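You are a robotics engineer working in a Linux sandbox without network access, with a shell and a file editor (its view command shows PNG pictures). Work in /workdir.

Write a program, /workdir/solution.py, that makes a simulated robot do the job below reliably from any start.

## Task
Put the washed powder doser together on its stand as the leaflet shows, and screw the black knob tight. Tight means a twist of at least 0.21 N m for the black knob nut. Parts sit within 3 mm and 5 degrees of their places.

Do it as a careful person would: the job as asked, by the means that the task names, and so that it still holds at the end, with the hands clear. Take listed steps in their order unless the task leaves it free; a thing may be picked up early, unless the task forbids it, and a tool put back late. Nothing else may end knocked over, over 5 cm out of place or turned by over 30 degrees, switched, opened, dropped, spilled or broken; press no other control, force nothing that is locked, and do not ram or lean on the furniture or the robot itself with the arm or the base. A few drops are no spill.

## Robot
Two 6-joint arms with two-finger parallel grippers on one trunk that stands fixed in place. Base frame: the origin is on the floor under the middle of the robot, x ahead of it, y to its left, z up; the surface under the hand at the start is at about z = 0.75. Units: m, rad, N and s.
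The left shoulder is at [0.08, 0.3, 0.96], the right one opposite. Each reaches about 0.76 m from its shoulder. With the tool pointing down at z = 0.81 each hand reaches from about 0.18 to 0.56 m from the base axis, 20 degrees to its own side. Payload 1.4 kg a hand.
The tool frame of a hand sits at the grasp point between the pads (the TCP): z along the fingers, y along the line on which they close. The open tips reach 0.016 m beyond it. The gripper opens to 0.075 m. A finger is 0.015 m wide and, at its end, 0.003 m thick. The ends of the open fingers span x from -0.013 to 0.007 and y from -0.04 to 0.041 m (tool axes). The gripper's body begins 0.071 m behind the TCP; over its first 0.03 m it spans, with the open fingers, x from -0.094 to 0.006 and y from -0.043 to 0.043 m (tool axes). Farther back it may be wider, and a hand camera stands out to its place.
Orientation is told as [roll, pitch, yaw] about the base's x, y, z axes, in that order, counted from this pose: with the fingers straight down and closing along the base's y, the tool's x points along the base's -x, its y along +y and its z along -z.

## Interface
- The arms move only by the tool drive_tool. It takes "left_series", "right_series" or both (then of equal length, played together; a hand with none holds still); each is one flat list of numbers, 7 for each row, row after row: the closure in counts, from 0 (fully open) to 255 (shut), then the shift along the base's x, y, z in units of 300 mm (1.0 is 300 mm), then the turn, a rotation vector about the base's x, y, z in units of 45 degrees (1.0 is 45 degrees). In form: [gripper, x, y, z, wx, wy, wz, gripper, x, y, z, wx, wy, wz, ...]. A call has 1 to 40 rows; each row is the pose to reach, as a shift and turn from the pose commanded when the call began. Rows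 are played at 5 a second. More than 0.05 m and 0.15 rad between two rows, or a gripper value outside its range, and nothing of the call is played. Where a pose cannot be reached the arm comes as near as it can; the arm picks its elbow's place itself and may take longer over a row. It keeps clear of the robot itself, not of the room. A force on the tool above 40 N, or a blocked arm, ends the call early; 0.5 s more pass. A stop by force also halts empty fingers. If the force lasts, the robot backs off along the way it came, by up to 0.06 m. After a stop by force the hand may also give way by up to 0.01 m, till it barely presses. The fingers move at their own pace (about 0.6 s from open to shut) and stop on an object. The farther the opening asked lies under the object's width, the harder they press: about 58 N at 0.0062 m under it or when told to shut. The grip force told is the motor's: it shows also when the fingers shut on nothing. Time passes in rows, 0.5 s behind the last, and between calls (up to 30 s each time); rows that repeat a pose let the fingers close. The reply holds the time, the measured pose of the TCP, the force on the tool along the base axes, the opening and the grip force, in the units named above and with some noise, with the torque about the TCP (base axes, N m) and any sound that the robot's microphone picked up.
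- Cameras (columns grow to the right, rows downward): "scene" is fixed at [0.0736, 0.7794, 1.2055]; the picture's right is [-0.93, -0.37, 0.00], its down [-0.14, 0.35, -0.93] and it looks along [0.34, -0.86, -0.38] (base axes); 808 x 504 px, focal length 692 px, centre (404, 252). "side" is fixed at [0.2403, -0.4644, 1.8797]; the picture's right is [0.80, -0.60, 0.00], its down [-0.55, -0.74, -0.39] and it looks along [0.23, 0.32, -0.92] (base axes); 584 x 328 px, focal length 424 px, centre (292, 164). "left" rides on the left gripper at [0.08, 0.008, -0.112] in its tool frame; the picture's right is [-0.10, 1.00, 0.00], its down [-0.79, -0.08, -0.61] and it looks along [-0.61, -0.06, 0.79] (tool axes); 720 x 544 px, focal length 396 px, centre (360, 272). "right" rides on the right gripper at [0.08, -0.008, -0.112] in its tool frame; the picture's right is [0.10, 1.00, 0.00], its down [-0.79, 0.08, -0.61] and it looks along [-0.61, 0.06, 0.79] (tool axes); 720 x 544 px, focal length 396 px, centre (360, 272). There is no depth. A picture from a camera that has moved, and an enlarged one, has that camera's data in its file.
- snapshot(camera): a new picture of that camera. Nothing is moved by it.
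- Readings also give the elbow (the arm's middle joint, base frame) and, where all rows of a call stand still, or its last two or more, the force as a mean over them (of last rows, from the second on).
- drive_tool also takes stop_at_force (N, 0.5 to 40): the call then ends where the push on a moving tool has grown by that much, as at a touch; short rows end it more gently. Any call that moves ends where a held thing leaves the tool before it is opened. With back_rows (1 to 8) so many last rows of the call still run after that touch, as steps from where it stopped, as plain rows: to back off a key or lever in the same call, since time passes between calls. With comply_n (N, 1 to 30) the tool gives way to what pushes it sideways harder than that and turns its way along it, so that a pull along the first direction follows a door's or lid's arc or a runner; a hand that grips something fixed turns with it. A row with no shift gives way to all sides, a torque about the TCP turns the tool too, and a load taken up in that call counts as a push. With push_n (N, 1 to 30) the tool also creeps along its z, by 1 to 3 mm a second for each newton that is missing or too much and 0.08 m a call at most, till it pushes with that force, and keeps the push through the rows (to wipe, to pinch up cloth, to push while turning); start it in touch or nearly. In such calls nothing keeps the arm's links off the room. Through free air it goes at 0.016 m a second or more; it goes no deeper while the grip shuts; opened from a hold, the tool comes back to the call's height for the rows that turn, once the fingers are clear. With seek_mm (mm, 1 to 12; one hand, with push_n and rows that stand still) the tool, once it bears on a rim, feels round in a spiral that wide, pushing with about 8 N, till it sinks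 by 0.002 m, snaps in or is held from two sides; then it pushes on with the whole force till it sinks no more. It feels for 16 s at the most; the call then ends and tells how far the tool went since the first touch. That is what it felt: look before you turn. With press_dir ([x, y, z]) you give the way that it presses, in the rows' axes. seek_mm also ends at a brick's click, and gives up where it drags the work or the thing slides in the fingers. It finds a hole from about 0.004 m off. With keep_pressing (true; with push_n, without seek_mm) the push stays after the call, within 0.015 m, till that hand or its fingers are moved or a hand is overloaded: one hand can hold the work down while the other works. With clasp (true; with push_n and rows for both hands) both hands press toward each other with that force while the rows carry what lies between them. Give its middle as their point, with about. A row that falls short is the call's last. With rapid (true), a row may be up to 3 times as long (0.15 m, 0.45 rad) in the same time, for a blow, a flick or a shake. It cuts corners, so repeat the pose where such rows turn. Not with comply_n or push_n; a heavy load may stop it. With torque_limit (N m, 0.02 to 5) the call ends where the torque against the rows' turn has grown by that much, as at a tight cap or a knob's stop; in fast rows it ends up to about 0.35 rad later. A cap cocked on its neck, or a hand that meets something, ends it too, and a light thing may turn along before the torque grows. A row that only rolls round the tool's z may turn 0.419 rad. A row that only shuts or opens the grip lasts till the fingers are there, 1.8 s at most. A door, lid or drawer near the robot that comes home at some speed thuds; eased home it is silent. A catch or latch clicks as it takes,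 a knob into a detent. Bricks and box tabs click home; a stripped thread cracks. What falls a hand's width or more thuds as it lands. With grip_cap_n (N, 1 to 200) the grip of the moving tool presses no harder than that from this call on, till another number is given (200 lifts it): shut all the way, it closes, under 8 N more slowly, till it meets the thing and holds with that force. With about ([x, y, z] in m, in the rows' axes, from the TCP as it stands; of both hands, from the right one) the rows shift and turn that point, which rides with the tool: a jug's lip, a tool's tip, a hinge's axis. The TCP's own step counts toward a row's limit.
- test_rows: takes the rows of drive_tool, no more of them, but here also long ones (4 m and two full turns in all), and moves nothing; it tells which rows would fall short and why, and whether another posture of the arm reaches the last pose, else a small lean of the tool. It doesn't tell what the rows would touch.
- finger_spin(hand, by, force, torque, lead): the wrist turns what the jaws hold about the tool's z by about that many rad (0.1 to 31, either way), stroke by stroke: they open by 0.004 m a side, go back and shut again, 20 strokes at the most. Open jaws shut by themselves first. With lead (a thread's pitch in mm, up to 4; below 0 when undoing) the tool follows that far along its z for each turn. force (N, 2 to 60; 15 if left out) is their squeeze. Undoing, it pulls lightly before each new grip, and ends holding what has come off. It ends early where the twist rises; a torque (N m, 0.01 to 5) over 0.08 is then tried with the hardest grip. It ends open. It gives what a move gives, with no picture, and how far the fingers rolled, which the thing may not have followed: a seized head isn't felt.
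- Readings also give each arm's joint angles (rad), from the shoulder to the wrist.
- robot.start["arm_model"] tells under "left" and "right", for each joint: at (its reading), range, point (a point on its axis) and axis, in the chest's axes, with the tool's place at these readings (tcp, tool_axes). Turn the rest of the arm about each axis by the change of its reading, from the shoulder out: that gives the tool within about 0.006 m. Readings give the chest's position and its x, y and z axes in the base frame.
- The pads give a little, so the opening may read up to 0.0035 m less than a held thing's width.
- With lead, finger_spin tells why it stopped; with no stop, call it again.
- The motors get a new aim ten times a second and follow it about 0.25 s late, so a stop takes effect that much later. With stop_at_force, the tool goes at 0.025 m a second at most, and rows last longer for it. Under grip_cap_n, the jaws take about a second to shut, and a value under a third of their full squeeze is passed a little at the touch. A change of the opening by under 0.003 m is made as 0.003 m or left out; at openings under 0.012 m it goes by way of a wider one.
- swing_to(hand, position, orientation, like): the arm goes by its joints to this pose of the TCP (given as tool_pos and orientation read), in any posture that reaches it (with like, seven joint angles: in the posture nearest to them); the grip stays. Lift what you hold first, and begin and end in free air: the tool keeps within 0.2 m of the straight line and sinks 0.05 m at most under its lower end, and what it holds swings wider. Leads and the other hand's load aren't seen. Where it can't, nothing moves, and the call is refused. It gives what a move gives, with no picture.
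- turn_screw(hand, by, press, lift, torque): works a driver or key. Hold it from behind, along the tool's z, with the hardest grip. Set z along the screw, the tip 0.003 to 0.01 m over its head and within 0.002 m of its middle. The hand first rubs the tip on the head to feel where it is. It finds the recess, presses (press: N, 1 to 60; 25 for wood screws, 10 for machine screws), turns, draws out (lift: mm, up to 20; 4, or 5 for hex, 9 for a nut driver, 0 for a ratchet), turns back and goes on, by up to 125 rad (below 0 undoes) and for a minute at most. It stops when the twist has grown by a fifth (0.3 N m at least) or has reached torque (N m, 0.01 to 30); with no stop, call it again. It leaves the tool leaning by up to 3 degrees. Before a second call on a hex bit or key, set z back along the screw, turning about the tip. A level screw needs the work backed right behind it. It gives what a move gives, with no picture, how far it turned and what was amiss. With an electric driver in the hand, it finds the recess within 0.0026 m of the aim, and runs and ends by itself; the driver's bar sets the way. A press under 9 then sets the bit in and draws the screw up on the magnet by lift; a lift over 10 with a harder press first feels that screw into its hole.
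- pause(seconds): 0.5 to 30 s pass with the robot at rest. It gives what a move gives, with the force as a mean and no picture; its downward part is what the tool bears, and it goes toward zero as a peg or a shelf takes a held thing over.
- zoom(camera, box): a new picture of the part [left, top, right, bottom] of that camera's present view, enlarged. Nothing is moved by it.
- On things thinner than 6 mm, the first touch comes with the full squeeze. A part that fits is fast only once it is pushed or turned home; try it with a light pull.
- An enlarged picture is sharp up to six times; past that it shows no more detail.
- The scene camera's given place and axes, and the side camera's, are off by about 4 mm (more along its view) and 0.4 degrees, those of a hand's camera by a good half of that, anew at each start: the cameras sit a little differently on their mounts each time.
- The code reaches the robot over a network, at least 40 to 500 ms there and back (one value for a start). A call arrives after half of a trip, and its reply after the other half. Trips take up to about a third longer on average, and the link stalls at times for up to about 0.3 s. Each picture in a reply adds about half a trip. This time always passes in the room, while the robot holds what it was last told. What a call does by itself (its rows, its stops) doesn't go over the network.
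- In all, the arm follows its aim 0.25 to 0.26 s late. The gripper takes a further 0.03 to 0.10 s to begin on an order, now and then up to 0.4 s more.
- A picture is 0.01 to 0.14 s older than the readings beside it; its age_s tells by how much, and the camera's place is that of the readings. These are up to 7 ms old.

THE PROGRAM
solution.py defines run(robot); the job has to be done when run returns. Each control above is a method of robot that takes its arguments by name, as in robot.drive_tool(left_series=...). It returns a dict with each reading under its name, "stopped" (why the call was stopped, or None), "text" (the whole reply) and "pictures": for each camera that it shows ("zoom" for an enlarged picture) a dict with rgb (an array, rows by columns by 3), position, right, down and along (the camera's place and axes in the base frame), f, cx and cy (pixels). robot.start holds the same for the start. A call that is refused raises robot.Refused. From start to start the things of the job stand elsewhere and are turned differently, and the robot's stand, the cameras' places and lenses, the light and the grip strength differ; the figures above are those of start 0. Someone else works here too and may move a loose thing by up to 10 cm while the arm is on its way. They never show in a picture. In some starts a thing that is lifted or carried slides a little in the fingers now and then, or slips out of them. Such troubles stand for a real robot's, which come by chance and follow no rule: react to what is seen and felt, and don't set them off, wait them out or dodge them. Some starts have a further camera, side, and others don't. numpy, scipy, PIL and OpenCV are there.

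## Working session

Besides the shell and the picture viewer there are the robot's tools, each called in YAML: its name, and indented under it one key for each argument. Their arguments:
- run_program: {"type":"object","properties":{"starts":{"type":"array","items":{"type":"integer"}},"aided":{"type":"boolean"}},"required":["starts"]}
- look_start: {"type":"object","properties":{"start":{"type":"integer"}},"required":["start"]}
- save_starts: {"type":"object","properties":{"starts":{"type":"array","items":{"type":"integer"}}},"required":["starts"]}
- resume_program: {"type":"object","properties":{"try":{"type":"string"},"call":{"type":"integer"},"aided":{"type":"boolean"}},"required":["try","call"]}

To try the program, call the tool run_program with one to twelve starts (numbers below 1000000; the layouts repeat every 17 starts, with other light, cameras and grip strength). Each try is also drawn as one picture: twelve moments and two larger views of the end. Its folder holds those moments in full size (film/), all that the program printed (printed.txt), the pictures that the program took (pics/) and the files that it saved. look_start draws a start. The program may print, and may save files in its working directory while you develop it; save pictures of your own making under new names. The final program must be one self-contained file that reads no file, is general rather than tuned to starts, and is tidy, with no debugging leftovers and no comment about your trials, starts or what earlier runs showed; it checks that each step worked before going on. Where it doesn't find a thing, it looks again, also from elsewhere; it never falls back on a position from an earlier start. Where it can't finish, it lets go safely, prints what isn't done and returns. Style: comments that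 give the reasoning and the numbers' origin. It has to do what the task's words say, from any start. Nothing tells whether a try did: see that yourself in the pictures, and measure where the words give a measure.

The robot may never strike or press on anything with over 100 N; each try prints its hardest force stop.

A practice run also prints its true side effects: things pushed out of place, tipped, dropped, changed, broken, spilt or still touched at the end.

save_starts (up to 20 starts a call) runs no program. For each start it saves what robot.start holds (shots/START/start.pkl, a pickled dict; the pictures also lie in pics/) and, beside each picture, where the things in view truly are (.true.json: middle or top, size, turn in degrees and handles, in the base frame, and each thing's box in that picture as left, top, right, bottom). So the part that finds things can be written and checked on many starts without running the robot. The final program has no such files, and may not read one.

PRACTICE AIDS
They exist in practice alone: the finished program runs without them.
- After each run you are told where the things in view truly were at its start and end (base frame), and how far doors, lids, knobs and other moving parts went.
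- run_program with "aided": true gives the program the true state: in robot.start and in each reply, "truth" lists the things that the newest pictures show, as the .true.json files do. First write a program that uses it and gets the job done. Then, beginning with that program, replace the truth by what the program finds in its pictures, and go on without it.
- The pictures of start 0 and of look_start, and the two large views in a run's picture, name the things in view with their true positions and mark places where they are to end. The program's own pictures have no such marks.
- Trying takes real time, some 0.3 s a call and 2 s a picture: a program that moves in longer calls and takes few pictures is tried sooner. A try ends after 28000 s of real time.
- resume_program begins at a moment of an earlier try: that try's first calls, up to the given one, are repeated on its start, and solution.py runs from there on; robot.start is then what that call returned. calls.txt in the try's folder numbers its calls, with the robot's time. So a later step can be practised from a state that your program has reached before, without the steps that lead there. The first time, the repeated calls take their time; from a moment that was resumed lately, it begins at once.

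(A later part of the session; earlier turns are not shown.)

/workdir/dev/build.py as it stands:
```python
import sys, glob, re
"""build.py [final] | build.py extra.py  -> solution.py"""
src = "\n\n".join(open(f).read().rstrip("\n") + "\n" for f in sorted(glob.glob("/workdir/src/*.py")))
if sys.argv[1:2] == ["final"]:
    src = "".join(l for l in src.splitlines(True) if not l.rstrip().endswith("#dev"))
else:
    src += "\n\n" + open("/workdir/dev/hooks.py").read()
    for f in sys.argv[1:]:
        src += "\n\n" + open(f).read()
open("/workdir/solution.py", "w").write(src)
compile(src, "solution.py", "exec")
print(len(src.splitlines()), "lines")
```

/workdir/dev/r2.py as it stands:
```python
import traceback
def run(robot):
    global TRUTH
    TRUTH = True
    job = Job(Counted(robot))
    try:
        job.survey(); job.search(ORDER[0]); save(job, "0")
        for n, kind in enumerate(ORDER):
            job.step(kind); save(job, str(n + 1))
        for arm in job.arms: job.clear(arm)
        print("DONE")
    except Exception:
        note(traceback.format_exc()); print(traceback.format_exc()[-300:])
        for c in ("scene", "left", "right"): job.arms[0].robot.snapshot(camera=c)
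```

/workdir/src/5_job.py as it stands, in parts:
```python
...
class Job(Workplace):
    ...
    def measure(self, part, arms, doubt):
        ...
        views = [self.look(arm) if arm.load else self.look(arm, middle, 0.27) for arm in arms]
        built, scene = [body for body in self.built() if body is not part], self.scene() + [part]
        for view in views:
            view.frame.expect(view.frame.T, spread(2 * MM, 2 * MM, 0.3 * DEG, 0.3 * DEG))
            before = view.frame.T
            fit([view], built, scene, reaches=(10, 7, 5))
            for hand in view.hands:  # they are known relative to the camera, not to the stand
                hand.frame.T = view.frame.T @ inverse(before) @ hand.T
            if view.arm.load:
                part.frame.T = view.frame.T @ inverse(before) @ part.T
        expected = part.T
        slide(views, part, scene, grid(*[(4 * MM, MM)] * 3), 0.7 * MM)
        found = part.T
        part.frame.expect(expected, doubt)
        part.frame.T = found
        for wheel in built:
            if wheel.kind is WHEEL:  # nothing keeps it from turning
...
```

```bash
cd /workdir; grep -v "  drive" runs/012_start0/log.txt | grep -v truth | cut -c1-200; tail -n 22 runs/012_start0/log.txt | cut -c1-200
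```

```text
[298 2s] PLAN black knob nut 1.96 right [16.0  9.0 21.0] 45.00 36.08 [ 609.3 -178.6  893.4] yaw 21.4 lean 0.0
[302 11s] recheck black knob nut [451.5 -16.1 749.5] yaw 0.0 lean 0.0 was [451.5 -14.6 749.9] yaw -0.0 lean 0.1 0.91 108.07
[303 13s] arrive right [ 1  1 -1 -1  1 -1] [ 1.4  2.1  2.3  5.4 -7.3 -3.0]
[304 14s] arrive right [ 1  1 -1 -1  1 -1] [-0.0 -0.3 -1.2 -0.1 -0.2  4.6]
[306 16s] recheck black knob nut [451.2 -15.5 749.6] yaw 0.0 lean 0.1 was [451.5 -16.1 749.5] yaw 0.0 lean 0.0 0.88 131.74
[306 16s] grasp miss [1.2 1.5 1.2]
[311 39s] arrive right [ 1  1  1 -1  1 -1] [-1.3  0.2  0.7  4.1  3.9 -1.8]
[313 41s] measure black knob nut [86.2 40.2 70.4] yaw 113.9 lean 0.3 sd [0.2 0.2 0.1 4.4 5.4 0.1] moved [-0.8 -0.6  0.3 -0.3  1.7 -0.0] [(0.84, 152), (0.72, 230), (0.0, 0), (0.9, 142), (0.92, 131), (0
[313 41s] lined up? [ -0.2   0.2 -12.0   4.1   1.5   0.9] aside 0.28 gap 7.86
[314 44s] lowered 11.96 -3.00 0.23
[317 58s] measure black knob nut [85.9 39.6 58.5] yaw 114.0 lean 0.2 sd [0.7 0.2 0.2 5.8 4.6 0.1] moved [-0.2  0.5 -0.6 -1.6 -0.8 -0.0] [(0.89, 108), (0.86, 132), (0.0, 0), (0.77, 19), (0.77, 36), (0.
[321 65s] TIGHTEN right 65.00 76.44 85.00
[325 72s] measure black knob nut [85.4 40.2 58.7] yaw -39.5 lean 0.2 sd [0.1 0.4 0.1 5.3 4.4 0.1] moved [   0.2    0.6    0.3    1.2   -3.2 1988.9] [(0.77, 202), (0.93, 210), (0.0, 0), (0.93, 102), (0
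[325 72s] LEFT 7.25 7.57
[346 121s] measure black knob nut [85.5 40.1 57.3] yaw -39.5 lean 0.2 sd [0.1 0.3 0.1 5.3 4.2 0.1] moved [   0.1    0.5    0.0    0.8   -5.0 1988.9] [(0.81, 202), (0.93, 217), (0.0, 0), (0.95, 135), (
[346 121s] LEFT 6.09 6.10
[367 174s] measure black knob nut [86.0 40.0 55.7] yaw -39.5 lean 0.4 sd [0.1 0.3 0.1 5.2 4.3 0.1] moved [  -0.0   -0.0   -0.0    2.8   -8.6 1988.9] [(0.76, 202), (0.98, 190), (0.0, 0), (0.9, 134), (0
[367 174s] LEFT 4.63 4.58
[388 225s] measure black knob nut [85.6 40.0 54.3] yaw -39.5 lean 0.3 sd [0.1 0.4 0.1 5.1 4.6 0.1] moved [   0.0    0.4    0.1    1.8   -6.4 1988.9] [(0.76, 203), (0.94, 241), (0.0, 0), (0.95, 135), (
[388 225s] LEFT 3.10 3.16
[409 285s] measure black knob nut [85.9 40.0 52.8] yaw -39.5 lean 0.2 sd [0.1 0.3 0.1 5.1 4.2 0.1] moved [  -0.0    0.1   -0.1    0.5   -4.1 1988.9] [(0.79, 202), (0.94, 239), (0.0, 0), (0.97, 133), (
[409 285s] LEFT 1.68 1.61
[422 322s] measure black knob nut [85.9 40.0 51.6] yaw -39.5 lean 0.6 sd [0.1 0.4 0.1 7.7 4.8 0.1] moved [   0.0    0.1   -0.2   -4.6   12.1 1988.9] [(0.79, 177), (0.92, 288), (0.0, 0), (0.97, 134), (
[422 322s] LEFT 0.72 0.48
[437 360s] measure black knob nut [85.6 40.1 51.5] yaw -39.5 lean 0.5 sd [0.1 0.4 0.1 7.9 5.0 0.1] moved [   0.1    0.4    0.1   -2.4   10.4 1988.9] [(0.74, 166), (0.94, 238), (0.0, 0), (0.94, 101), (
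[437 360s] LEFT 0.18 0.31
[448 392s] TIGHT 0.62 0.06
[435 357s]   drive right 2 t=938 [ 598.8 -175.6  904.9] w=46.2 lead [  3.7  13.9 -11.5  17.0  11.4  11.9] F [-2.3 -1.5 -0.6] Mz 0.04  
[436 359s]   drive right 14 t=942 [ 605.9 -190.5  905.3] w=46.2 lead [ -5.1  17.1 -16.2  10.2 -15.6  -6.6] F [-3.3 -0.2 -0.7] Mz -0.05  
[437 360s]     truth spout 539,-72,821 y-93 t0; white 579,-73,850 y-91 t0; wheel 579,-73,855 y-91 t0; cup 599,-38,861 y-90 t0; cup 599,-107,861 y-57 t0; cup 538,-73,861 y-44 t0; yellow 579,-72,881 y-9
[437 360s] measure black knob nut [85.6 40.1 51.5] yaw -39.5 lean 0.5 sd [0.1 0.4 0.1 7.9 5.0 0.1] moved [   0.1    0.4    0.1   -2.4   10.4 1988.9] [(0.74, 166), (0.94, 238), (0.0, 0), (0.94, 101), (
[437 360s] LEFT 0.18 0.31
[438 363s]   drive right 3 t=945 [ 608.3 -190.8  906.8] w=30.7 lead [ -3.7  10.7  -2.4   9.4 -10.2  -0.6] F [-1.7  0.5  0.1] Mz -0.02  
[439 366s]   drive right 4 t=946 [ 606.4 -188.3  907.8] w=30.7 lead [  1.0 -19.8  16.8 -12.0  14.1  10.6] F [4.2 0.2 1.3] Mz 0.07  
[440 369s]   drive right 4 t=948 [ 605.1 -187.1  907.3] w=30.7 lead [  0.4 -21.5  16.9 -10.3  15.1  12.2] F [4.4 0.2 0.8] Mz 0.04  
[441 371s]   drive right 4 t=950 [ 604.1 -186.8  907.4] w=30.3 lead [  2.9 -24.8  24.4 -19.7  21.7  19.9] F [ 4.6  0.5 -0.5] Mz 0.07  
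[442 374s]   drive right 4 t=951 [ 602.8 -185.1  906.9] w=30.3 lead [  0.4 -22.1  15.2  -5.8  13.1  10.5] F [2.7 0.1 0.7] Mz 0.05  
[443 376s]   drive right 4 t=953 [ 602.1 -184.9  907.0] w=30.3 lead [  2.1 -20.9   7.5   8.6   9.9   6.3] F [ 3.6  1.4 -1.3] Mz 0.08  
[444 379s]   drive right 4 t=954 [ 601.3 -183.5  907.4] w=30.3 lead [  1.8 -20.5   9.6   4.5   9.0   9.5] F [ 5.6  0.9 -1.5] Mz 0.08  
[445 382s]   drive right 4 t=956 [ 600.9 -182.4  907.3] w=30.3 lead [  5.6 -22.3   9.1   8.7  19.6  16.6] F [ 4.8  0.8 -1.6] Mz 0.16  
[446 385s]   drive right 4 t=958 [ 600.6 -180.9  907.4] w=30.3 lead [  7.8 -22.3  12.7   1.8  26.4  22.5] F [ 5.1  0.6 -2.2] Mz 0.29  
[447 389s]   drive right 4 t=959 [ 600.1 -179.8  907.8] w=30.3 lead [ 13.5 -22.2  -6.5  11.7  43.8  30.5] F [ 5.6 -0.7 -4.6] Mz 0.42  
[448 392s]   drive right 4 t=961 [ 599.7 -178.4  906.0] w=30.3 lead [ 15.6  17.2 -13.8  20.7  50.5  34.8] F [ 1.6 -2.2 -0.7] Mz 0.62  
[448 392s] TIGHT 0.62 0.06
[449 395s]   drive right 2 t=962 [ 600.3 -179.0  906.8] w=30.3 lead [ 0.7  0.2 -3.1 -1.9 -4.3 -0.8] F [ 2.5  0.4 -2.9] Mz 0.06  
[450 397s]   drive right 2 t=964 [ 600.6 -178.8  907.3] w=45.5 lead [ 0.7  0.2 -3.7  2.0 -3.6 -0.5] F [ 0.2  0.5 -1.1] Mz -0.01  
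[451 398s]   drive right 6 t=966 [ 592.1 -179.1  918.8] w=45.5 lead [  4.5 -22.0  11.5   9.4   8.1   2.0] F [1.9 0.1 0.2] Mz 0.02  
[452 400s]   drive right 7 t=968 [ 569.6 -178.8  946.6] w=45.5 lead [  1.8 -19.8   9.5   9.2   7.3   7.3] F [ 2.0 -0.1  0.0] Mz 0.06  
[453 402s]   drive right 18 t=972 [ 330.4 -379.0 1024.6] w=45.5 lead [ -6.5 -14.8  -2.7   2.5  -8.4  -5.3] F [-0.2 -0.4 -1.0] Mz -0.01  
```

```bash
cd /workdir; sed -i 's/            if view.arm.load:$/            if view.arm.load is part:/' src/5_job.py; python3 dev/build.py dev/state.py dev/r2.py
```

```text
1718 lines
```

run_program:
  starts: [1,2,3,4,5,7]
  aided: true

```text
start 1: the program ran to its end; ended at 522 s after 271 calls; force stops 0; side effects: pd knob is still touched; picture: runs/013_start1/film.png
truly, at the start (base frame, m): outlet spout middle [0.398, 0.182, 0.772], turned -79.0 degrees; white wear plate middle [0.569, 0.26, 0.765], turned -42.0 degrees; blue cup wheel middle [0.463, 0.328, 0.762], turned -70.0 degrees; measuring cup middle [0.497, -0.049, 0.768], turned -50.0 degrees; measuring cup middle [0.464, -0.157, 0.768], turned -103.0 degrees; measuring cup middle [0.532, -0.273, 0.768], turned -97.0 degrees; yellow top plate middle [0.666, -0.176, 0.764], turned -97.0 degrees; powder hopper middle [0.668, -0.37, 0.791], turned 27.0 degrees; black knob nut middle [0.505, 0.065, 0.761], turned 130.0 degrees; berry powder tub middle [0.68, 0.42, 0.806], turned -80.0 degrees; orange powder tub middle [0.709, 0.299, 0.806], turned -92.0 degrees; leaflet middle [0.834, -0.232, 0.899], turned -77.0 degrees
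truly, at the end (base frame, m): outlet spout middle [0.571, 0.035, 0.821], turned -86.0 degrees; white wear plate middle [0.611, 0.044, 0.85], turned -77.0 degrees; blue cup wheel middle [0.611, 0.044, 0.855], turned -77.0 degrees; measuring cup middle [0.638, 0.015, 0.861], turned -55.0 degrees; measuring cup middle [0.623, 0.083, 0.861], turned -74.0 degrees; measuring cup middle [0.572, 0.036, 0.861], turned -68.0 degrees; yellow top plate middle [0.611, 0.044, 0.881], turned -77.0 degrees; powder hopper middle [0.65, 0.053, 0.921], turned 104.0 degrees; black knob nut middle [0.504, 0.064, 0.794], turned 130.0 degrees; orange powder tub middle [0.709, 0.299, 0.806], turned -92.0 degrees; berry powder tub middle [0.68, 0.42, 0.806], turned -80.0 degrees; leaflet middle [0.834, -0.232, 0.899], turned -77.0 degrees
 arm.angles(above(kind.entry + 22 * MM), slack=0.03))
    ~~~~~~~~~~~^^^^^^^^^^^^^^^^^^^^^^^^^^^^^^^^^^^^^^^^^^^^^^^^^^^^^^^^^^
  File "solution.py", line 1031, in travel
    raise Trouble("there is no free way for the %s hand" % arm.name)
<run_path>.Trouble: there is no free way for the right hand

start 2: the program ran to its end; ended at 363 s after 132 calls; force stops 0; side effects: none; picture: runs/013_start2/film.png
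truly, at the start (base frame, m): outlet spout middle [0.39, 0.008, 0.772], turned -117.0 degrees; white wear plate middle [0.596, 0.026, 0.765], turned -67.0 degrees; blue cup wheel middle [0.526, 0.135, 0.762], turned -98.0 degrees; measuring cup middle [0.402, -0.249, 0.768], turned -89.0 degrees; measuring cup middle [0.339, -0.374, 0.768], turned -123.0 degrees; measuring cup middle [0.364, -0.435, 0.768], turned -101.0 degrees; yellow top plate middle [0.493, -0.403, 0.764], turned -122.0 degrees; powder hopper middle [0.386, -0.537, 0.791], turned -23.0 degrees; black knob nut middle [0.389, -0.106, 0.761], turned 67.0 degrees; leaflet middle [0.63, -0.488, 0.899], turned -101.0 degrees; berry powder tub middle [0.764, 0.124, 0.806], turned -105.0 degrees
truly, at the end (base frame, m): outlet spout middle [0.503, -0.179, 0.821], turned -146.0 degrees; white wear plate middle [0.543, -0.188, 0.85], turned -102.0 degrees; blue cup wheel middle [0.526, 0.135, 0.762], turned -98.0 degrees; measuring cup middle [0.402, -0.249, 0.768], turned -89.0 degrees; measuring cup middle [0.339, -0.374, 0.768], turned -123.0 degrees; measuring cup middle [0.364, -0.435, 0.768], turned -101.0 degrees; yellow top plate middle [0.493, -0.403, 0.764], turned -122.0 degrees; powder hopper middle [0.386, -0.537, 0.791], turned -23.0 degrees; black knob nut middle [0.389, -0.106, 0.761], turned 67.0 degrees; leaflet middle [0.63, -0.488, 0.899], turned -101.0 degrees; berry powder tub middle [0.764, 0.124, 0.806], turned -105.0 degrees; orange powder tub middle [0.739, 0.001, 0.806], turned -117.0 degrees
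ack (most recent call last):
  File "solution.py", line 1713, in run
    job.step(kind); save(job, str(n + 1))
    ~~~~~~~~^^^^^^
  File "solution.py", line 1632, in step
    raise Trouble("the %s was lost again and again" % kind.name)
<run_path>.Trouble: the blue cup wheel was lost again and again

start 3: the program ran to its end; ended at 378 s after 131 calls; force stops 0; side effects: none; picture: runs/013_start3/film.png
truly, at the start (base frame, m): outlet spout middle [0.392, 0.041, 0.772], turned -93.0 degrees; white wear plate middle [0.611, 0.125, 0.765], turned -57.0 degrees; blue cup wheel middle [0.466, 0.24, 0.762], turned -76.0 degrees; measuring cup middle [0.459, -0.13, 0.768], turned -62.0 degrees; measuring cup middle [0.43, -0.292, 0.768], turned -101.0 degrees; measuring cup middle [0.457, -0.387, 0.768], turned -108.0 degrees; yellow top plate middle [0.578, -0.323, 0.764], turned -118.0 degrees; powder hopper middle [0.516, -0.479, 0.791], turned 5.0 degrees; black knob nut middle [0.473, -0.004, 0.761], turned 63.0 degrees; leaflet middle [0.738, -0.419, 0.899], turned -92.0 degrees; berry powder tub middle [0.759, 0.25, 0.806], turned -95.0 degrees; orange powder tub middle [0.756, 0.125, 0.806], turned -107.0 degrees
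truly, at the end (base frame, m): outlet spout middle [0.554, -0.093, 0.821], turned -116.0 degrees; white wear plate middle [0.594, -0.095, 0.85], turned -92.0 degrees; blue cup wheel middle [0.466, 0.24, 0.762], turned -76.0 degrees; measuring cup middle [0.459, -0.13, 0.768], turned -62.0 degrees; measuring cup middle [0.43, -0.292, 0.768], turned -101.0 degrees; measuring cup middle [0.457, -0.387, 0.768], turned -108.0 degrees; yellow top plate middle [0.578, -0.323, 0.764], turned -118.0 degrees; powder hopper middle [0.516, -0.479, 0.791], turned 5.0 degrees; black knob nut middle [0.473, -0.004, 0.761], turned 63.0 degrees; berry powder tub middle [0.759, 0.25, 0.806], turned -95.0 degrees; leaflet middle [0.738, -0.419, 0.899], turned -92.0 degrees; orange powder tub middle [0.756, 0.125, 0.806], turned -107.0 degrees
ack (most recent call last):
  File "solution.py", line 1713, in run
    job.step(kind); save(job, str(n + 1))
    ~~~~~~~~^^^^^^
  File "solution.py", line 1632, in step
    raise Trouble("the %s was lost again and again" % kind.name)
<run_path>.Trouble: the blue cup wheel was lost again and again

start 4: the program ran to its end; ended at 537 s after 275 calls; force stops 0; side effects: pd cover is still touched; picture: runs/013_start4/film.png
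truly, at the start (base frame, m): outlet spout middle [0.483, 0.1, 0.772], turned -80.0 degrees; white wear plate middle [0.56, 0.265, 0.765], turned -42.0 degrees; blue cup wheel middle [0.421, 0.337, 0.762], turned -61.0 degrees; measuring cup middle [0.442, -0.009, 0.768], turned -71.0 degrees; measuring cup middle [0.463, -0.156, 0.768], turned -86.0 degrees; measuring cup middle [0.524, -0.241, 0.768], turned -86.0 degrees; yellow top plate middle [0.636, -0.17, 0.764], turned -94.0 degrees; powder hopper middle [0.61, -0.33, 0.791], turned 21.0 degrees; black knob nut middle [0.428, 0.1, 0.761], turned 106.0 degrees; berry powder tub middle [0.672, 0.424, 0.806], turned -80.0 degrees; orange powder tub middle [0.7, 0.302, 0.806], turned -92.0 degrees; leaflet middle [0.822, -0.229, 0.899], turned -77.0 degrees
truly, at the end (base frame, m): outlet spout middle [0.561, 0.039, 0.821], turned -74.0 degrees; white wear plate middle [0.6, 0.048, 0.85], turned -77.0 degrees; blue cup wheel middle [0.601, 0.047, 0.855], turned -77.0 degrees; measuring cup middle [0.628, 0.018, 0.861], turned -72.0 degrees; measuring cup middle [0.612, 0.085, 0.861], turned -89.0 degrees; measuring cup middle [0.561, 0.038, 0.861], turned -60.0 degrees; yellow top plate middle [0.6, 0.047, 0.912], turned -77.0 degrees; powder hopper middle [0.61, -0.33, 0.791], turned 21.0 degrees; black knob nut middle [0.428, 0.1, 0.761], turned 106.0 degrees; orange powder tub middle [0.7, 0.302, 0.806], turned -92.0 degrees; berry powder tub middle [0.672, 0.424, 0.806], turned -80.0 degrees; leaflet middle [0.822, -0.229, 0.899], turned -77.0 degrees
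mble(kind)
    ~~~~~~~~~~~~~^^^^^^
  File "solution.py", line 1609, in assemble
    self.put_on(plan.arm, seat)
    ~~~~~~~~~~~^^^^^^^^^^^^^^^^
  File "solution.py", line 1484, in put_on
    raise Trouble("the %s would not go in" % kind.name)
<run_path>.Trouble: the yellow top plate would not go in

start 5: the program ran to its end; ended at 898 s after 442 calls; force stops 0; side effects: none; picture: runs/013_start5/film.png
truly, at the start (base frame, m): outlet spout middle [0.396, 0.143, 0.772], turned -67.0 degrees; white wear plate middle [0.574, 0.244, 0.765], turned -50.0 degrees; blue cup wheel middle [0.463, 0.303, 0.762], turned -72.0 degrees; measuring cup middle [0.504, -0.065, 0.768], turned -62.0 degrees; measuring cup middle [0.481, -0.151, 0.768], turned -89.0 degrees; measuring cup middle [0.503, -0.221, 0.768], turned -107.0 degrees; yellow top plate middle [0.64, -0.204, 0.764], turned -100.0 degrees; powder hopper middle [0.591, -0.39, 0.791], turned 16.0 degrees; black knob nut middle [0.449, 0.075, 0.761], turned 97.0 degrees; berry powder tub middle [0.695, 0.386, 0.806], turned -83.0 degrees; orange powder tub middle [0.718, 0.263, 0.806], turned -95.0 degrees; leaflet middle [0.814, -0.274, 0.899], turned -80.0 degrees
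truly, at the end (base frame, m): outlet spout middle [0.567, 0.006, 0.821], turned -89.0 degrees; white wear plate middle [0.605, 0.014, 0.85], turned -78.0 degrees; blue cup wheel middle [0.605, 0.014, 0.855], turned -80.0 degrees; measuring cup middle [0.631, -0.016, 0.861], turned -66.0 degrees; measuring cup middle [0.619, 0.052, 0.861], turned -69.0 degrees; measuring cup middle [0.566, 0.007, 0.861], turned -84.0 degrees; yellow top plate middle [0.606, 0.014, 0.881], turned -81.0 degrees; powder hopper middle [0.645, 0.021, 0.921], turned 100.0 degrees; black knob nut middle [0.66, -0.064, 0.897], turned 66.0 degrees; berry powder tub middle [0.695, 0.386, 0.806], turned -83.0 degrees
DONE

start 7: the program ran to its end; ended at 440 s after 206 calls; force stops 0; side effects: pd cup2 is still touched; picture: runs/013_start7/film.png
truly, at the start (base frame, m): outlet spout middle [0.435, 0.211, 0.772], turned -58.0 degrees; white wear plate middle [0.559, 0.276, 0.765], turned -45.0 degrees; blue cup wheel middle [0.393, 0.34, 0.762], turned -63.0 degrees; measuring cup middle [0.43, -0.04, 0.768], turned -82.0 degrees; measuring cup middle [0.451, -0.112, 0.768], turned -80.0 degrees; measuring cup middle [0.508, -0.131, 0.768], turned -80.0 degrees; yellow top plate middle [0.623, -0.148, 0.764], turned -80.0 degrees; powder hopper middle [0.62, -0.365, 0.791], turned 23.0 degrees; black knob nut middle [0.41, 0.132, 0.761], turned 126.0 degrees; berry powder tub middle [0.669, 0.43, 0.806], turned -79.0 degrees; orange powder tub middle [0.699, 0.308, 0.806], turned -91.0 degrees; leaflet middle [0.826, -0.223, 0.899], turned -74.0 degrees
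truly, at the end (base frame, m): outlet spout middle [0.563, 0.043, 0.821], turned -72.0 degrees; white wear plate middle [0.603, 0.053, 0.85], turned -76.0 degrees; blue cup wheel middle [0.603, 0.053, 0.855], turned -76.0 degrees; measuring cup middle [0.43, -0.04, 0.768], turned -82.0 degrees; measuring cup middle [0.615, 0.091, 0.861], turned -87.0 degrees; measuring cup middle [0.627, 0.027, 0.883], turned -86.0 degrees; yellow top plate middle [0.623, -0.148, 0.764], turned -80.0 degrees; powder hopper middle [0.62, -0.365, 0.791], turned 23.0 degrees; black knob nut middle [0.41, 0.132, 0.761], turned 126.0 degrees; orange powder tub middle [0.699, 0.308, 0.806], turned -91.0 degrees; leaflet middle [0.826, -0.223, 0.899], turned -74.0 degrees; berry powder tub middle [0.669, 0.43, 0.806], turned -79.0 degrees
~~~~~~~~~^^^^^^^^^^^^^^^^
  File "solution.py", line 1473, in put_on
    self.watch(arm)
    ~~~~~~~~~~^^^^^
  File "solution.py", line 1455, in watch
    raise Trouble("the %s can't be made out in the fingers" % part.kind.name)
<run_path>.Trouble: the measuring cup can't be made out in the fingers
```

```bash
cd /workdir; for s in 1 2 3 4 5 7; do tail -n 1 runs/013_start$s/log.txt | cut -c1-20; done; cat > dev/lg.sh <<'E'
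#!/bin/bash
# lg.sh run start [from] [to] [width]
grep -v "  drive\|    truth" /workdir/runs/$1_start$2/log.txt | awk -v a=${3:-0} -v b=${4:-9999} '{n=substr($1,2)+0; if(n>=a&&n<=b)print}' | sed -E 's/ sd \[[^]]*\]//; s/arrive (left|right) \[[^]]*\]/arrive/' | cut -c1-${5:-170}
E
chmod +x dev/lg.sh; dev/lg.sh 013 2 20
```

```text
[271 713s]     truth
[132 454s]     truth
[131 458s]     truth
[275 718s]     truth
[442 1087s]   drive 
[206 593s]     truth
[20 73s] find_stand right [ 543.4 -193.6  837.2] yaw -102.1 lean 0.4
[22 88s] find_stand right [ 538.1 -196.0  834.3] yaw -102.6 lean 0.4
[24 103s] find_stand right [ 539.9 -193.9  834.6] yaw -102.5 lean 0.2
[28 112s] fingers right [-4.5  2.0 -0.7] 0.96
[28 112s] stand [ 536.2 -197.2  835.0] yaw -102.6 lean 0.0 [(array([ 11.0,  18.1, -20.8,  14.9,  -1.7,  13.1]), array([-0.2,  0.1, -0.0,  5.5, -1.7, -0.6])), (array([-16.
[28 131s] vote powder hopper [ 371.7 -544.7  752.1] yaw 155.7 lean 0.7 182.70
[28 163s] vote white wear plate [594.9  15.3 751.4] yaw -67.9 lean 0.2 265.96
[28 163s] vote white wear plate [580.6  27.2 746.2] yaw -67.5 lean 1.4 -306.05
[28 178s] vote yellow top plate [ 481.4 -412.8  749.9] yaw 117.3 lean 0.5 309.28
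[28 192s] vote blue cup wheel [523.5 126.5 748.4] yaw 20.3 lean 0.5 491.18
[28 208s] vote outlet spout [386.7   3.5 749.5] yaw -0.0 lean 0.1 92.64
[28 208s] vote outlet spout [333.5 161.8 750.3] yaw 0.0 lean 0.1 -28.43
[28 222s] vote measuring cup [ 393.0 -257.2  749.8] yaw -0.0 lean 0.1 146.87
[28 222s] vote measuring cup [ 351.4 -442.3  751.1] yaw -0.0 lean 0.3 49.62
[28 222s] vote measuring cup [ 331.3 -381.2  749.4] yaw -0.0 lean 0.1 25.67
[28 222s] vote measuring cup [ 389.5 -248.7  749.9] yaw -0.0 lean 0.1 -59.87
[28 227s] vote black knob nut [ 385.1 -112.7  750.7] yaw 0.0 lean 0.1 71.51
[28 227s] CHECKPOINT 0 call 28
[28 230s] PLAN outlet spout 3.52 right [17.0 34.5 43.0] 30.00 42.88 [ 497.2 -188.5  799.0] yaw -28.6 lean 0.0
[31 250s] recheck outlet spout [387.1   3.8 752.4] yaw -0.0 lean 0.5 was [386.7   3.5 749.5] yaw -0.0 lean 0.1 0.86 178.15
[32 251s] arrive [ 0.5 -0.6  0.3  2.2  5.1 -4.5]
[34 253s] recheck outlet spout [388.1   2.5 753.0] yaw -0.0 lean 0.6 was [387.1   3.8 752.4] yaw -0.0 lean 0.5 0.89 221.66
[34 253s] grasp miss [-0.2 -1.8 -1.8]
[39 270s] arrive [ 0.2 -0.5  0.1  0.8 -2.9  0.8]
[41 272s] measure outlet spout [ -0.0 -40.4   7.4] yaw 74.2 lean 1.2 moved [  0.3  -0.9   0.2 -19.1  -6.1  -0.0] [(0.85, 354), (0.93, 1470)] [array([-0.6,  1.6, -0.3,  1.
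[41 272s] lined up? [  0.4  -0.1 -43.4  21.4   2.0  -2.9] aside 0.38 gap 7.43
[42 274s] arrive [ 0.1  0.6  1.3 -5.3 -2.3  1.8]
[44 276s] measure outlet spout [  2.1 -39.4   3.6] yaw 73.8 lean 0.5 moved [ 0.0 -0.8  0.6  1.2 -2.7  0.0] [(0.87, 352), (0.93, 1459)] [array([-0.6,  1.6, -0.3,  1.6, -2.
[44 276s] lined up? [ -0.1   2.1 -39.6  -8.4  -1.5   3.5] aside 2.14 gap 3.60
[45 279s] arrive [ 0.5 -0.4  1.1 -0.0 -2.9 -0.2]
[47 280s] measure outlet spout [ -0.2 -41.3   3.8] yaw 74.0 lean 0.2 moved [-0.5  1.2  0.7 -0.6 -1.9  0.0] [(0.85, 352), (0.93, 1467)] [array([-0.6,  1.7, -0.3,  1.4, -2.
[47 280s] lined up? [  1.2  -0.5 -39.8  -1.3  -3.4   1.3] aside 1.28 gap 3.84
[48 283s] lowered 39.84 29.84 31.70
[49 285s] lowered 31.70 21.70 22.27
[50 287s] lowered 22.27 12.27 13.02
[51 289s] lowered 13.02 -3.00 0.07
[57 295s] measure outlet spout [ -0.7 -40.4 -36.0] yaw 74.0 lean 0.2 moved [-0.2  0.8  0.0  1.6  2.6  0.0] [(0.89, 398), (0.93, 1742)] [array([-0.6,  1.7, -0.4,  1.2, -3.
[57 295s] SEATED outlet spout [-0.2  0.8  0.0  1.6  2.6  0.0] 0.89
[57 295s] CHECKPOINT 1 call 57
[57 296s] PLAN white wear plate 0.81 right [12.0 11.5 28.0] 45.00 30.51 [ 536.2 -197.2  835.0] yaw -102.6 lean 0.0
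[61 304s] recheck white wear plate [594.0  17.9 753.3] yaw -67.6 lean 0.5 was [594.9  15.3 751.4] yaw -67.9 lean 0.2 0.96 419.36
[62 305s] arrive [-1.8 -0.5 -1.6 -4.3  4.5  0.0]
[63 306s] arrive [-0.6 -0.8 -0.7 -3.7  4.8 -1.3]
[65 308s] recheck white wear plate [594.2  18.1 753.8] yaw -67.5 lean 0.4 was [594.0  17.9 753.3] yaw -67.6 lean 0.5 0.87 504.39
[65 308s] grasp miss [1.2 0.2 0.5]
[70 326s] arrive [ 0.7  0.4  1.8  2.0 -8.4 -3.7]
[72 328s] measure white wear plate [-0.6 -2.0 63.4] yaw 0.4 lean 0.7 moved [-0.4 -0.0  0.3 -1.9  1.8 -1.0] [(0.82, 929), (0.9, 681), (0.63, 233)] [array([-0.4, -0.1,  1.0
[72 328s] lined up? [  1.8  -1.0 -63.4   3.8 -11.7  -6.9] aside 2.18 gap 5.86
[73 331s] arrive [ 0.9 -0.2  0.8  2.0 -2.2 -1.8]
[75 333s] measure white wear plate [ 0.2 -1.1 61.8] yaw 0.1 lean 0.2 moved [ 0.7 -1.6  0.6 -1.2 -1.2 -5.6] [(0.83, 929), (0.9, 674), (0.69, 238)] [array([-0.4, -0.2,  1.0
[75 333s] lined up? [  1.1  -0.1 -61.8   2.9  -1.7  -1.5] aside 1.14 gap 4.25
[76 335s] lowered 61.75 51.50 51.91
[77 337s] lowered 51.91 41.91 42.86
[78 339s] lowered 42.86 32.86 32.72
[79 341s] lowered 32.72 22.72 23.19
[80 343s] lowered 23.19 13.19 13.65
[81 346s] lowered 13.65 -3.00 0.24
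[87 353s] measure white wear plate [-0.4  0.4  0.3] yaw -0.2 lean 0.0 moved [ 0.5  0.3  0.3 -0.1  0.4 -4.0] [(0.94, 804), (0.94, 888), (0.51, 257)] [array([-0.4, -0.1,  0
[87 353s] SEATED white wear plate [ 0.5  0.3  0.3 -0.1  0.4 -4.0] 0.94
[87 353s] CHECKPOINT 2 call 87
[87 354s] PLAN blue cup wheel 0.85 right [18.0 13.5 23.4] 40.00 42.61 [ 536.2 -197.2  843.0] yaw 17.4 lean 0.0
[91 362s] recheck blue cup wheel [527.4 130.8 751.4] yaw 17.9 lean 0.8 was [523.5 126.5 748.4] yaw 20.3 lean 0.5 0.44 539.27
[91 362s] LOST the blue cup wheel is no longer where it was seen [523.5 126.5 748.4]
[94 370s] vote blue cup wheel [522.6 128.7 747.8] yaw 20.5 lean 0.5 112.26
[94 371s] PLAN blue cup wheel 0.86 right [18.0 13.5 23.4] 40.00 42.82 [ 536.2 -197.2  843.0] yaw 17.4 lean 0.0
[98 379s] recheck blue cup wheel [527.0 132.3 753.1] yaw 20.8 lean 1.2 was [522.6 128.7 747.8] yaw 20.5 lean 0.5 0.50 542.28
[98 379s] LOST the blue cup wheel is no longer where it was seen [522.6 128.7 747.8]
[101 386s] vote blue cup wheel [522.7 128.9 747.5] yaw 20.4 lean 0.5 113.02
[101 388s] PLAN blue cup wheel 0.87 right [18.0 13.5 23.4] 40.00 42.82 [ 536.2 -197.2  843.0] yaw 17.4 lean 0.0
[105 396s] recheck blue cup wheel [527.9 134.5 751.9] yaw 21.0 lean 1.3 was [522.7 128.9 747.5] yaw 20.4 lean 0.5 0.43 541.27
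[105 396s] LOST the blue cup wheel is no longer where it was seen [522.7 128.9 747.5]
[108 403s] vote blue cup wheel [522.8 129.0 747.6] yaw 20.4 lean 0.5 114.65
[108 404s] PLAN blue cup wheel 0.87 right [18.0 13.5 23.4] 40.00 42.82 [ 536.2 -197.2  843.0] yaw 17.4 lean 0.0
[112 413s] recheck blue cup wheel [526.8 132.7 752.5] yaw 20.7 lean 1.5 was [522.8 129.0 747.6] yaw 20.4 lean 0.5 0.43 542.04
[112 413s] LOST the blue cup wheel is no longer where it was seen [522.8 129.0 747.6]
[115 420s] vote blue cup wheel [522.9 129.0 747.7] yaw 20.4 lean 0.5 115.12
[115 421s] PLAN blue cup wheel 0.87 right [18.0 13.5 23.4] 40.00 42.81 [ 536.2 -197.2  843.0] yaw 17.4 lean 0.0
[119 429s] recheck blue cup wheel [528.3 133.3 750.9] yaw 20.0 lean 0.6 was [522.9 129.0 747.7] yaw 20.4 lean 0.5 0.33 532.14
[119 429s] LOST the blue cup wheel is no longer where it was seen [522.9 129.0 747.7]
[122 436s] vote blue cup wheel [523.0 129.0 747.6] yaw 20.5 lean 0.5 111.55
[122 437s] PLAN blue cup wheel 0.87 right [18.0 13.5 23.4] 40.00 42.81 [ 536.2 -197.2  843.0] yaw 17.4 lean 0.0
[126 445s] recheck blue cup wheel [527.6 133.9 750.4] yaw 20.0 lean 0.4 was [523.0 129.0 747.6] yaw 20.5 lean 0.5 0.32 534.14
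[126 445s] LOST the blue cup wheel is no longer where it was seen [523.0 129.0 747.6]
[129 452s] vote blue cup wheel [522.8 129.0 747.6] yaw 20.3 lean 0.5 112.87
[129 452s] Traceback (most recent call last):
```

```bash
cd /workdir; ls; wc -l src/*.py; ls runs | tail -20; cat dev/r2.py; cat dev/lg.sh; cat dev/state.py
```

```text
dev
pics
runs
shots
solution.py
src
start0
  348 src/1_shapes.py
  316 src/2_vision.py
  261 src/3_arm.py
  293 src/4_workplace.py
  410 src/5_job.py
 1628 total
004_start5
004_start6
004_start7
005_start0
006_start8
007_start0
007_start11
007_start7
008_start0
008_start2
009_start0
010_start0
011_start0
012_start0
013_start1
013_start2
013_start3
013_start4
013_start5
013_start7
import traceback
def run(robot):
    global TRUTH
    TRUTH = True
    job = Job(Counted(robot))
    try:
        job.survey(); job.search(ORDER[0]); save(job, "0")
        for n, kind in enumerate(ORDER):
            job.step(kind); save(job, str(n + 1))
        for arm in job.arms: job.clear(arm)
        print("DONE")
    except Exception:
        note(traceback.format_exc()); print(traceback.format_exc()[-300:])
        for c in ("scene", "left", "right"): job.arms[0].robot.snapshot(camera=c)
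#!/bin/bash
# lg.sh run start [from] [to] [width]
grep -v "  drive\|    truth" /workdir/runs/$1_start$2/log.txt | awk -v a=${3:-0} -v b=${4:-9999} '{n=substr($1,2)+0; if(n>=a&&n<=b)print}' | sed -E 's/ sd \[[^]]*\]//; s/arrive (left|right) \[[^]]*\]/arrive/' | cut -c1-${5:-170}
KINDS = {k.name: k for k in ORDER}
def save(job, tag):
    wheel = next((b for b in job.fitted if b.kind is WHEEL), None)
    B = lambda b: b and (b.kind.name, b.frame.T, b.offset, bool(wheel and b is not wheel and b.frame is wheel.frame))
    D = dict(calls=CALLS[0], stand=job.stand.T, loose=[B(b) for b in job.loose], fitted=[B(b) for b in job.fitted],
             sight=[(job.arms.index(s[0]), *s[1:]) for s in job.sightings], start={k: v for k, v in job.arms[0].robot.start.items()},
             arms=[{k: (B(v) if k == "load" else v) for k, v in vars(a).items() if k not in ("robot", "lens")} for a in job.arms])
    D["start"] = dict(D["start"], pictures={k: v for k, v in D["start"]["pictures"].items() if k in ("left", "right")})
    pickle.dump(D, open("state_%s.pkl" % tag, "wb"))
    note("CHECKPOINT", tag, "call", CALLS[0])
def load(robot, path):
    D = pickle.load(open(path, "rb"))
    robot = Counted(robot); robot.start = D["start"]; CALLS[0] = D["calls"]
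    job = Job(robot)
    def B(b):
        if not b: return b
        if len(b) == 2: return Body(KINDS[b[0]].shape, Frame(b[1]), kind=KINDS[b[0]])
        return Body(KINDS[b[0]].shape, next(x.frame for x in job.fitted if x.kind is WHEEL) if b[3] else Frame(b[1]), b[2], KINDS[b[0]])
    job.stand = Body(STAND, Frame(D["stand"])); job.backdrop = Body(BACKDROP, job.stand.frame)
    job.loose = [B(b) for b in D["loose"]]
    for b in D["fitted"]: job.fitted.append(B(b))
    job.sightings = [(job.arms[s[0]], *s[1:]) for s in D["sight"]]
    for a, d in zip(job.arms, D["arms"]):
        vars(a).update(d); a.load = B(a.load)
    return job
```

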